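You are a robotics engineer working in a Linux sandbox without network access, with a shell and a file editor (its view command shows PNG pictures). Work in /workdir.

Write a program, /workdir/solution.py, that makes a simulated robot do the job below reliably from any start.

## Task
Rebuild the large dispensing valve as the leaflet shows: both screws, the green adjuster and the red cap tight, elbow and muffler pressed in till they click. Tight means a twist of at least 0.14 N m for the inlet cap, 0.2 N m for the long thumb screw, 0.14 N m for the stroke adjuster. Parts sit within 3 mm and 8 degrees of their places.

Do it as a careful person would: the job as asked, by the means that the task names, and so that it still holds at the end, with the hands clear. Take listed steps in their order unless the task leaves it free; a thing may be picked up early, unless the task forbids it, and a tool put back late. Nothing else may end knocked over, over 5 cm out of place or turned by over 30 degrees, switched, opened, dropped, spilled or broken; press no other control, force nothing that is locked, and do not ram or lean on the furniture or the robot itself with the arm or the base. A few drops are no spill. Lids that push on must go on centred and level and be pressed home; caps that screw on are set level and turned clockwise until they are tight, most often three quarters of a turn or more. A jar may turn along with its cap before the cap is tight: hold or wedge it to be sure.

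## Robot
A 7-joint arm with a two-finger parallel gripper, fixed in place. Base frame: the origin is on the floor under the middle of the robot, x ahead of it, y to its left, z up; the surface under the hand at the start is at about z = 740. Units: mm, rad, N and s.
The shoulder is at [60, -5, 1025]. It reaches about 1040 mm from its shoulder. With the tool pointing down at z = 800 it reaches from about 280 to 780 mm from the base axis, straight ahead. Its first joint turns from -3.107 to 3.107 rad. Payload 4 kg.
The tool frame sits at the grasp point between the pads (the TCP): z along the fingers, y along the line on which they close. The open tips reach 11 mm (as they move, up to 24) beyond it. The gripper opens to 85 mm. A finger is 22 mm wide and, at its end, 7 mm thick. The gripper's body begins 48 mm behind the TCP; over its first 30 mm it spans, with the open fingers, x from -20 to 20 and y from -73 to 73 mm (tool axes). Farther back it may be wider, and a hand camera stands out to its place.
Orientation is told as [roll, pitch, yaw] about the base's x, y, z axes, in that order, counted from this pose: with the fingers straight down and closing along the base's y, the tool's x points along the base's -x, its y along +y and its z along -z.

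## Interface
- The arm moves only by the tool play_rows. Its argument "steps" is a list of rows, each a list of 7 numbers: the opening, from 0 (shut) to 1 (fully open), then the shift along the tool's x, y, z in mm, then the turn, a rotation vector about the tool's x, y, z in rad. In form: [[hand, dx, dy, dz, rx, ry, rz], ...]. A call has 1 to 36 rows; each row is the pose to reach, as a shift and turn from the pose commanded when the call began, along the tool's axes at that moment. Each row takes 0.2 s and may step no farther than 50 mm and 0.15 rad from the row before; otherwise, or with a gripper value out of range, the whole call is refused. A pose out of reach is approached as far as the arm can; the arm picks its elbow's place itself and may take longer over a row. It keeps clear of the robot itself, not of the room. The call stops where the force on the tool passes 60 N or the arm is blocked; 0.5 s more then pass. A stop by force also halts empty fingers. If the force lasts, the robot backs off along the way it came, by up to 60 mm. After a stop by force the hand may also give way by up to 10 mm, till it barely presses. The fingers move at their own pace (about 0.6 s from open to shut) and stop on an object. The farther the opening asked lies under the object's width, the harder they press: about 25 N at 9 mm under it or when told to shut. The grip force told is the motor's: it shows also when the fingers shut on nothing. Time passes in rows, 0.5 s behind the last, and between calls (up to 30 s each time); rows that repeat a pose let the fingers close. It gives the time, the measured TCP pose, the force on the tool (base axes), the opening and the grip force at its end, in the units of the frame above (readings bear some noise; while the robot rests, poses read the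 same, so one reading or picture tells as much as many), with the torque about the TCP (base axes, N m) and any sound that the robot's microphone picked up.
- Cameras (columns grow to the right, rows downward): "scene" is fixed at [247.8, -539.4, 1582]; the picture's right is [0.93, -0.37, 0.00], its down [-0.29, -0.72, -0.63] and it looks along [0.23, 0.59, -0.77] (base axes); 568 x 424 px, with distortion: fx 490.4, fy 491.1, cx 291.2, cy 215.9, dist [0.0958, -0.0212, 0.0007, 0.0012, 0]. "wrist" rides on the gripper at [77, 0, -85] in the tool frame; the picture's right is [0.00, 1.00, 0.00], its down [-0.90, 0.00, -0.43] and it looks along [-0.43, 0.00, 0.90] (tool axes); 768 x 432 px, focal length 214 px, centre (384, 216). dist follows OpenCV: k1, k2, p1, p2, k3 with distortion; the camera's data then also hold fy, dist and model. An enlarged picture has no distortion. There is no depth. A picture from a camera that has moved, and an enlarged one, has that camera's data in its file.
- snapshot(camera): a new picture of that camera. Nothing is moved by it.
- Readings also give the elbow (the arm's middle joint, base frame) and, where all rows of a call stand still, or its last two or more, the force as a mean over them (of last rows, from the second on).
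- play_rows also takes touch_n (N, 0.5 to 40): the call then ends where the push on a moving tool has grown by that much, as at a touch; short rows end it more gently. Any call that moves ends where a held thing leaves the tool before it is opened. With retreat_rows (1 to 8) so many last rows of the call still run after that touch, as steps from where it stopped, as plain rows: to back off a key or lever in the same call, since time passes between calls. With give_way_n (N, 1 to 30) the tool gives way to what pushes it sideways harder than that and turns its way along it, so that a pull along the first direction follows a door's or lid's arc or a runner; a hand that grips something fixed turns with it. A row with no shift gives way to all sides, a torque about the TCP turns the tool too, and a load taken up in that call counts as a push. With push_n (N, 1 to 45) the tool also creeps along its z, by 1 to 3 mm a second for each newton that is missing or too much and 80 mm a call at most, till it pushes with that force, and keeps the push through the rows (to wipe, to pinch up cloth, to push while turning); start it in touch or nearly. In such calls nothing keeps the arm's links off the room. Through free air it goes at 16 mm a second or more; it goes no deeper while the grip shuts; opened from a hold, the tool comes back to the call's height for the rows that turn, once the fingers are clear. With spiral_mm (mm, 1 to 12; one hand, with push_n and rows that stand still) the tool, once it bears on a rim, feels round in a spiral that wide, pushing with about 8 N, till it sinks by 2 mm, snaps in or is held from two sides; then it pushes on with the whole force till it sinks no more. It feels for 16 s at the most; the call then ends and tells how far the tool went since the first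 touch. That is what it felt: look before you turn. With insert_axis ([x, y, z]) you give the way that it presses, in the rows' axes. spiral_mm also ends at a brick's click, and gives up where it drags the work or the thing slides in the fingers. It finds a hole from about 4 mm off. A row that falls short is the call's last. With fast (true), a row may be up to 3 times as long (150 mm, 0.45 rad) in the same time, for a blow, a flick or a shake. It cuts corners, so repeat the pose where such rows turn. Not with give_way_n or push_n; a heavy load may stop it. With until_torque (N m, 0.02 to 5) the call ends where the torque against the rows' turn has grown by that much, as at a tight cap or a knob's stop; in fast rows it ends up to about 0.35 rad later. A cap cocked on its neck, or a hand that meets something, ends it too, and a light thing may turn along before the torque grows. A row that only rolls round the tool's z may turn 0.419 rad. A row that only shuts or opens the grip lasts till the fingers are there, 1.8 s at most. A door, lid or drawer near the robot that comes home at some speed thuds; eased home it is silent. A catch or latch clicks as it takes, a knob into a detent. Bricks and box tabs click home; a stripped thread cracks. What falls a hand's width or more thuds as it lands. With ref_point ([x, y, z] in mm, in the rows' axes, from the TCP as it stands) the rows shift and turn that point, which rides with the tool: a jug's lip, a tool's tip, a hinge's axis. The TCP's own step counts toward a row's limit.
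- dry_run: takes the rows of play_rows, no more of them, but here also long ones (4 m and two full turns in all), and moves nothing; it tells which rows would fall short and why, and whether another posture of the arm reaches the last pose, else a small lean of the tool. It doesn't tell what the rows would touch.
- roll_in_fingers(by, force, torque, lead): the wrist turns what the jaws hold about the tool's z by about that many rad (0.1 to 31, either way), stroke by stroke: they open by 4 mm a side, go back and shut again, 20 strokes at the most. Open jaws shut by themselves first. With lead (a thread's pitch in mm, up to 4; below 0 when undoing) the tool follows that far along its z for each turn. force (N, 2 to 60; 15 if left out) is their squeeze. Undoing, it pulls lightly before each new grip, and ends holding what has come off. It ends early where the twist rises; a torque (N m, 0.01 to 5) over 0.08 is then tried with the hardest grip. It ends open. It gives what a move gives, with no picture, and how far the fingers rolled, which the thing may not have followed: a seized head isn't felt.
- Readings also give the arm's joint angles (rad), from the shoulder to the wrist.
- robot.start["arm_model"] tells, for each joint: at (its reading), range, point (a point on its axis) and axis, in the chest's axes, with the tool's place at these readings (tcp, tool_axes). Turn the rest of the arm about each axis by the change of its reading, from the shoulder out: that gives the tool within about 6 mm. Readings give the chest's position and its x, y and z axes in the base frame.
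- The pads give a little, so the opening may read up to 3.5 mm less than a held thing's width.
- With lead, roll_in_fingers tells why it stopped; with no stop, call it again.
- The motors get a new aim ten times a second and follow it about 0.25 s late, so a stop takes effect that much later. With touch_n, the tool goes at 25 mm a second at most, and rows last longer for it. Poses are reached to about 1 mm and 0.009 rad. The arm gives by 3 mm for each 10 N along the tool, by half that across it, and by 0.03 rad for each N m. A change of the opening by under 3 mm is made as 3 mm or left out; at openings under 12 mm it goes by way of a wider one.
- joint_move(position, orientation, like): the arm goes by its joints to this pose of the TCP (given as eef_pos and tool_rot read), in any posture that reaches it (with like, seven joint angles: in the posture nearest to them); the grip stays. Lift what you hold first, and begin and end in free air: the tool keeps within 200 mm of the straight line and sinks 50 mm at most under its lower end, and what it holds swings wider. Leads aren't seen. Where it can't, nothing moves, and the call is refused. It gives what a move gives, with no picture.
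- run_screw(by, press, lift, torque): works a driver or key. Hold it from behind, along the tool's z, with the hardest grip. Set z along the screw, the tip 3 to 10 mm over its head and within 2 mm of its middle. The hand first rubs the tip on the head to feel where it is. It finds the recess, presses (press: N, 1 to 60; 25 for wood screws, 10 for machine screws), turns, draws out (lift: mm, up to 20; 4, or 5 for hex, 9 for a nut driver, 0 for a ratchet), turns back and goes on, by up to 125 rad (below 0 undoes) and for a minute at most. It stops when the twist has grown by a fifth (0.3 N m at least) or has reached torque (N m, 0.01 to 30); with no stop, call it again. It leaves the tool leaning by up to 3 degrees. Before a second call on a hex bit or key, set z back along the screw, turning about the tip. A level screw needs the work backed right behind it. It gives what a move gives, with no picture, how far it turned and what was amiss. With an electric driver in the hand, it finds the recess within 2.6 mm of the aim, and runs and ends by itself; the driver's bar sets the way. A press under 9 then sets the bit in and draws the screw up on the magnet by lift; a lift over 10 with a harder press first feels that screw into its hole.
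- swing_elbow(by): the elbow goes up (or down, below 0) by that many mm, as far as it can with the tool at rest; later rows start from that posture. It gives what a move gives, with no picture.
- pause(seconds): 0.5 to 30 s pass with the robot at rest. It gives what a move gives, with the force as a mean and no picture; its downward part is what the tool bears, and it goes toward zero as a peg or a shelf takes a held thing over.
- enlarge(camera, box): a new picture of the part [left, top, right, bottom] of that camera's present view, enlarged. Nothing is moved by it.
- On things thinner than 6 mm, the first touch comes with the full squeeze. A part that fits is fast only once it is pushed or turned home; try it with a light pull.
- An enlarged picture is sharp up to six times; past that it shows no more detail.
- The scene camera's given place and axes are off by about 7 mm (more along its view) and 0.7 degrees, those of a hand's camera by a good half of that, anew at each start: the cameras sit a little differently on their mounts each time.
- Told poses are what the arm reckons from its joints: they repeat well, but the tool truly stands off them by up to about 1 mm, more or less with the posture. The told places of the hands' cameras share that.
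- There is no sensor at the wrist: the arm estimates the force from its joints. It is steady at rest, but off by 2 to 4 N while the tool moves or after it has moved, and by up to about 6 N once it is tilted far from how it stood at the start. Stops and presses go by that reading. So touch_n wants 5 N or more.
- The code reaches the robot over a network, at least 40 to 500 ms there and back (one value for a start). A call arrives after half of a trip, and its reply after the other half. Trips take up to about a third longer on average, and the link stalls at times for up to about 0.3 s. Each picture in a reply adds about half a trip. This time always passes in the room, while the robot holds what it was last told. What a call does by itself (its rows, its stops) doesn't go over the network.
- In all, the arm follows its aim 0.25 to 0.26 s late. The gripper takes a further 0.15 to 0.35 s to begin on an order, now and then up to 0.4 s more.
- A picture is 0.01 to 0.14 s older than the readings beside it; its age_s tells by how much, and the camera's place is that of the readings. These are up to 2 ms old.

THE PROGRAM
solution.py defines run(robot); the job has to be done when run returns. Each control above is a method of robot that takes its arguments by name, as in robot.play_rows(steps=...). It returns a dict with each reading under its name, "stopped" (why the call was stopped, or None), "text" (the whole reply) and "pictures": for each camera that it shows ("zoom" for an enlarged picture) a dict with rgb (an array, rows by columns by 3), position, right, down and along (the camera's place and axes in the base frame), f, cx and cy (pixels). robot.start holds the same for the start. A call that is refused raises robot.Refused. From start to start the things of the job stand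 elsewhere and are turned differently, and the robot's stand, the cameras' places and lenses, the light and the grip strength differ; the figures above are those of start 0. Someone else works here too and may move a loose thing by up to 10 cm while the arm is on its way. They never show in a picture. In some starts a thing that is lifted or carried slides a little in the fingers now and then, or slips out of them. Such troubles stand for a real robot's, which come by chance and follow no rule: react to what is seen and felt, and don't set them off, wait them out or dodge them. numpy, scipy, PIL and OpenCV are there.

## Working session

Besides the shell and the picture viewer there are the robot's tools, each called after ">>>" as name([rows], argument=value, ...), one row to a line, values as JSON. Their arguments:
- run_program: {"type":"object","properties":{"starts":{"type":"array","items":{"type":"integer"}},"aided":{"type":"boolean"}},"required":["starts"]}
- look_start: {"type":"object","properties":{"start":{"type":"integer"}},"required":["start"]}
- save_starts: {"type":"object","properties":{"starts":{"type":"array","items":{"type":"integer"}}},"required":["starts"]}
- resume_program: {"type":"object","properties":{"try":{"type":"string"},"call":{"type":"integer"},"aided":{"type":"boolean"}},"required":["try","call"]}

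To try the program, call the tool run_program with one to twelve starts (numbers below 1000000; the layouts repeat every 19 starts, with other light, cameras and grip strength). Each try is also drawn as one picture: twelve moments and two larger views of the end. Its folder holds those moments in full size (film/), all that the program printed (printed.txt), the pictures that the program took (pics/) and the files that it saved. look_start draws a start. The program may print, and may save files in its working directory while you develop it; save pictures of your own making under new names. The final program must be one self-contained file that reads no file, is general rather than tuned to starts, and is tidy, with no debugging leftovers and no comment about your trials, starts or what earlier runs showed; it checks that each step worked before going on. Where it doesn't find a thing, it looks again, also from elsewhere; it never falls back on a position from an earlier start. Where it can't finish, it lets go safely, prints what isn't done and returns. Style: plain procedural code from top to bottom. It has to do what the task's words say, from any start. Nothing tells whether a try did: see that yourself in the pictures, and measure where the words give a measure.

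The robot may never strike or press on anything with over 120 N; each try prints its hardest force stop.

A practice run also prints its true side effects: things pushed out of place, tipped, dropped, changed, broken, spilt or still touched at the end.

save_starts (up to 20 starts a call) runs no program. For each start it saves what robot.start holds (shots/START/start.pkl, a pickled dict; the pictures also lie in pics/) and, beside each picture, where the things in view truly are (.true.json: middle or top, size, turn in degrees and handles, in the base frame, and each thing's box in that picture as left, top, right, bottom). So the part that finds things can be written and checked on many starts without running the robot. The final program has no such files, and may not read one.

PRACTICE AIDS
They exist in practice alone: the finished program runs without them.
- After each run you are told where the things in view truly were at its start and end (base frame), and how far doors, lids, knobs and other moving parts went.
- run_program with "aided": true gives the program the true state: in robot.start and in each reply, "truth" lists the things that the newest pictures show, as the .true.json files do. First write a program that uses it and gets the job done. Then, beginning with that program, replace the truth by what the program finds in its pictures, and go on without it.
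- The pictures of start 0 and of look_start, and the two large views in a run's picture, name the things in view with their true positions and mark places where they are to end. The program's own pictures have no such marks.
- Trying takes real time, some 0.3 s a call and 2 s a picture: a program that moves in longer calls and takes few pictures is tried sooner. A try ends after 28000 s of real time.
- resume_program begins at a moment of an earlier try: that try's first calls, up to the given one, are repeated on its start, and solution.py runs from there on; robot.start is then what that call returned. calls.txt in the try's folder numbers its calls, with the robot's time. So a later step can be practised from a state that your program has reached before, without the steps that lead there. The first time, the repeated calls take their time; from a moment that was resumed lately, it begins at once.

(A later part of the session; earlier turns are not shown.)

View /workdir/v/m1000.png

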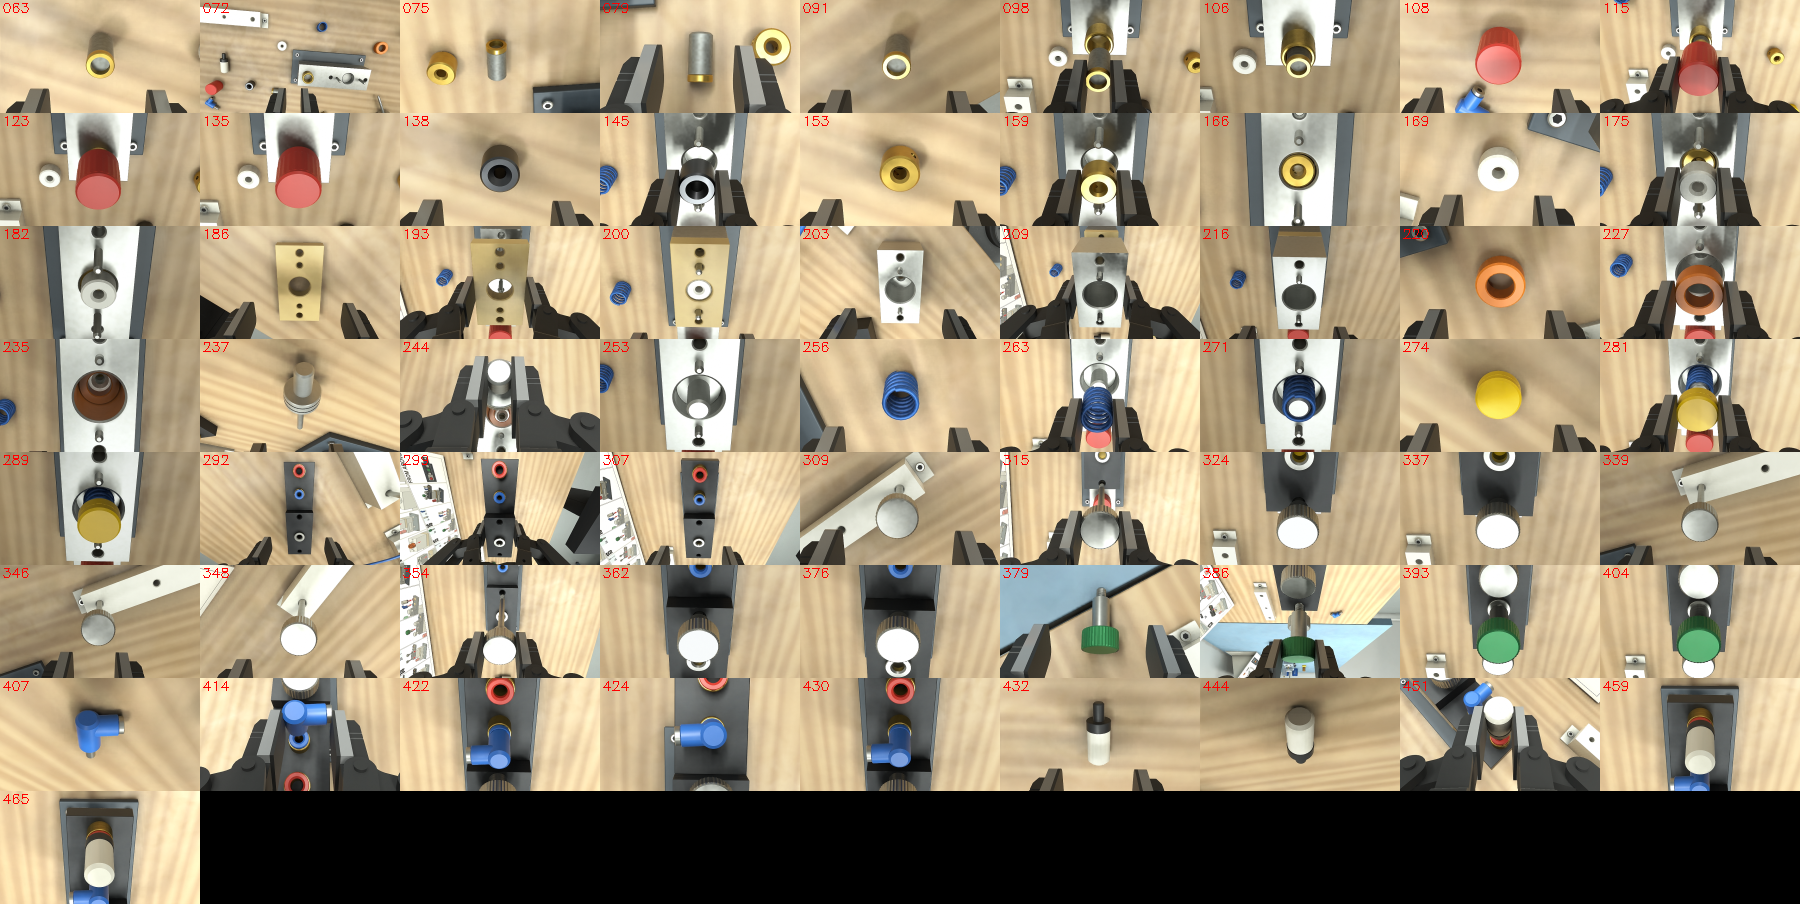

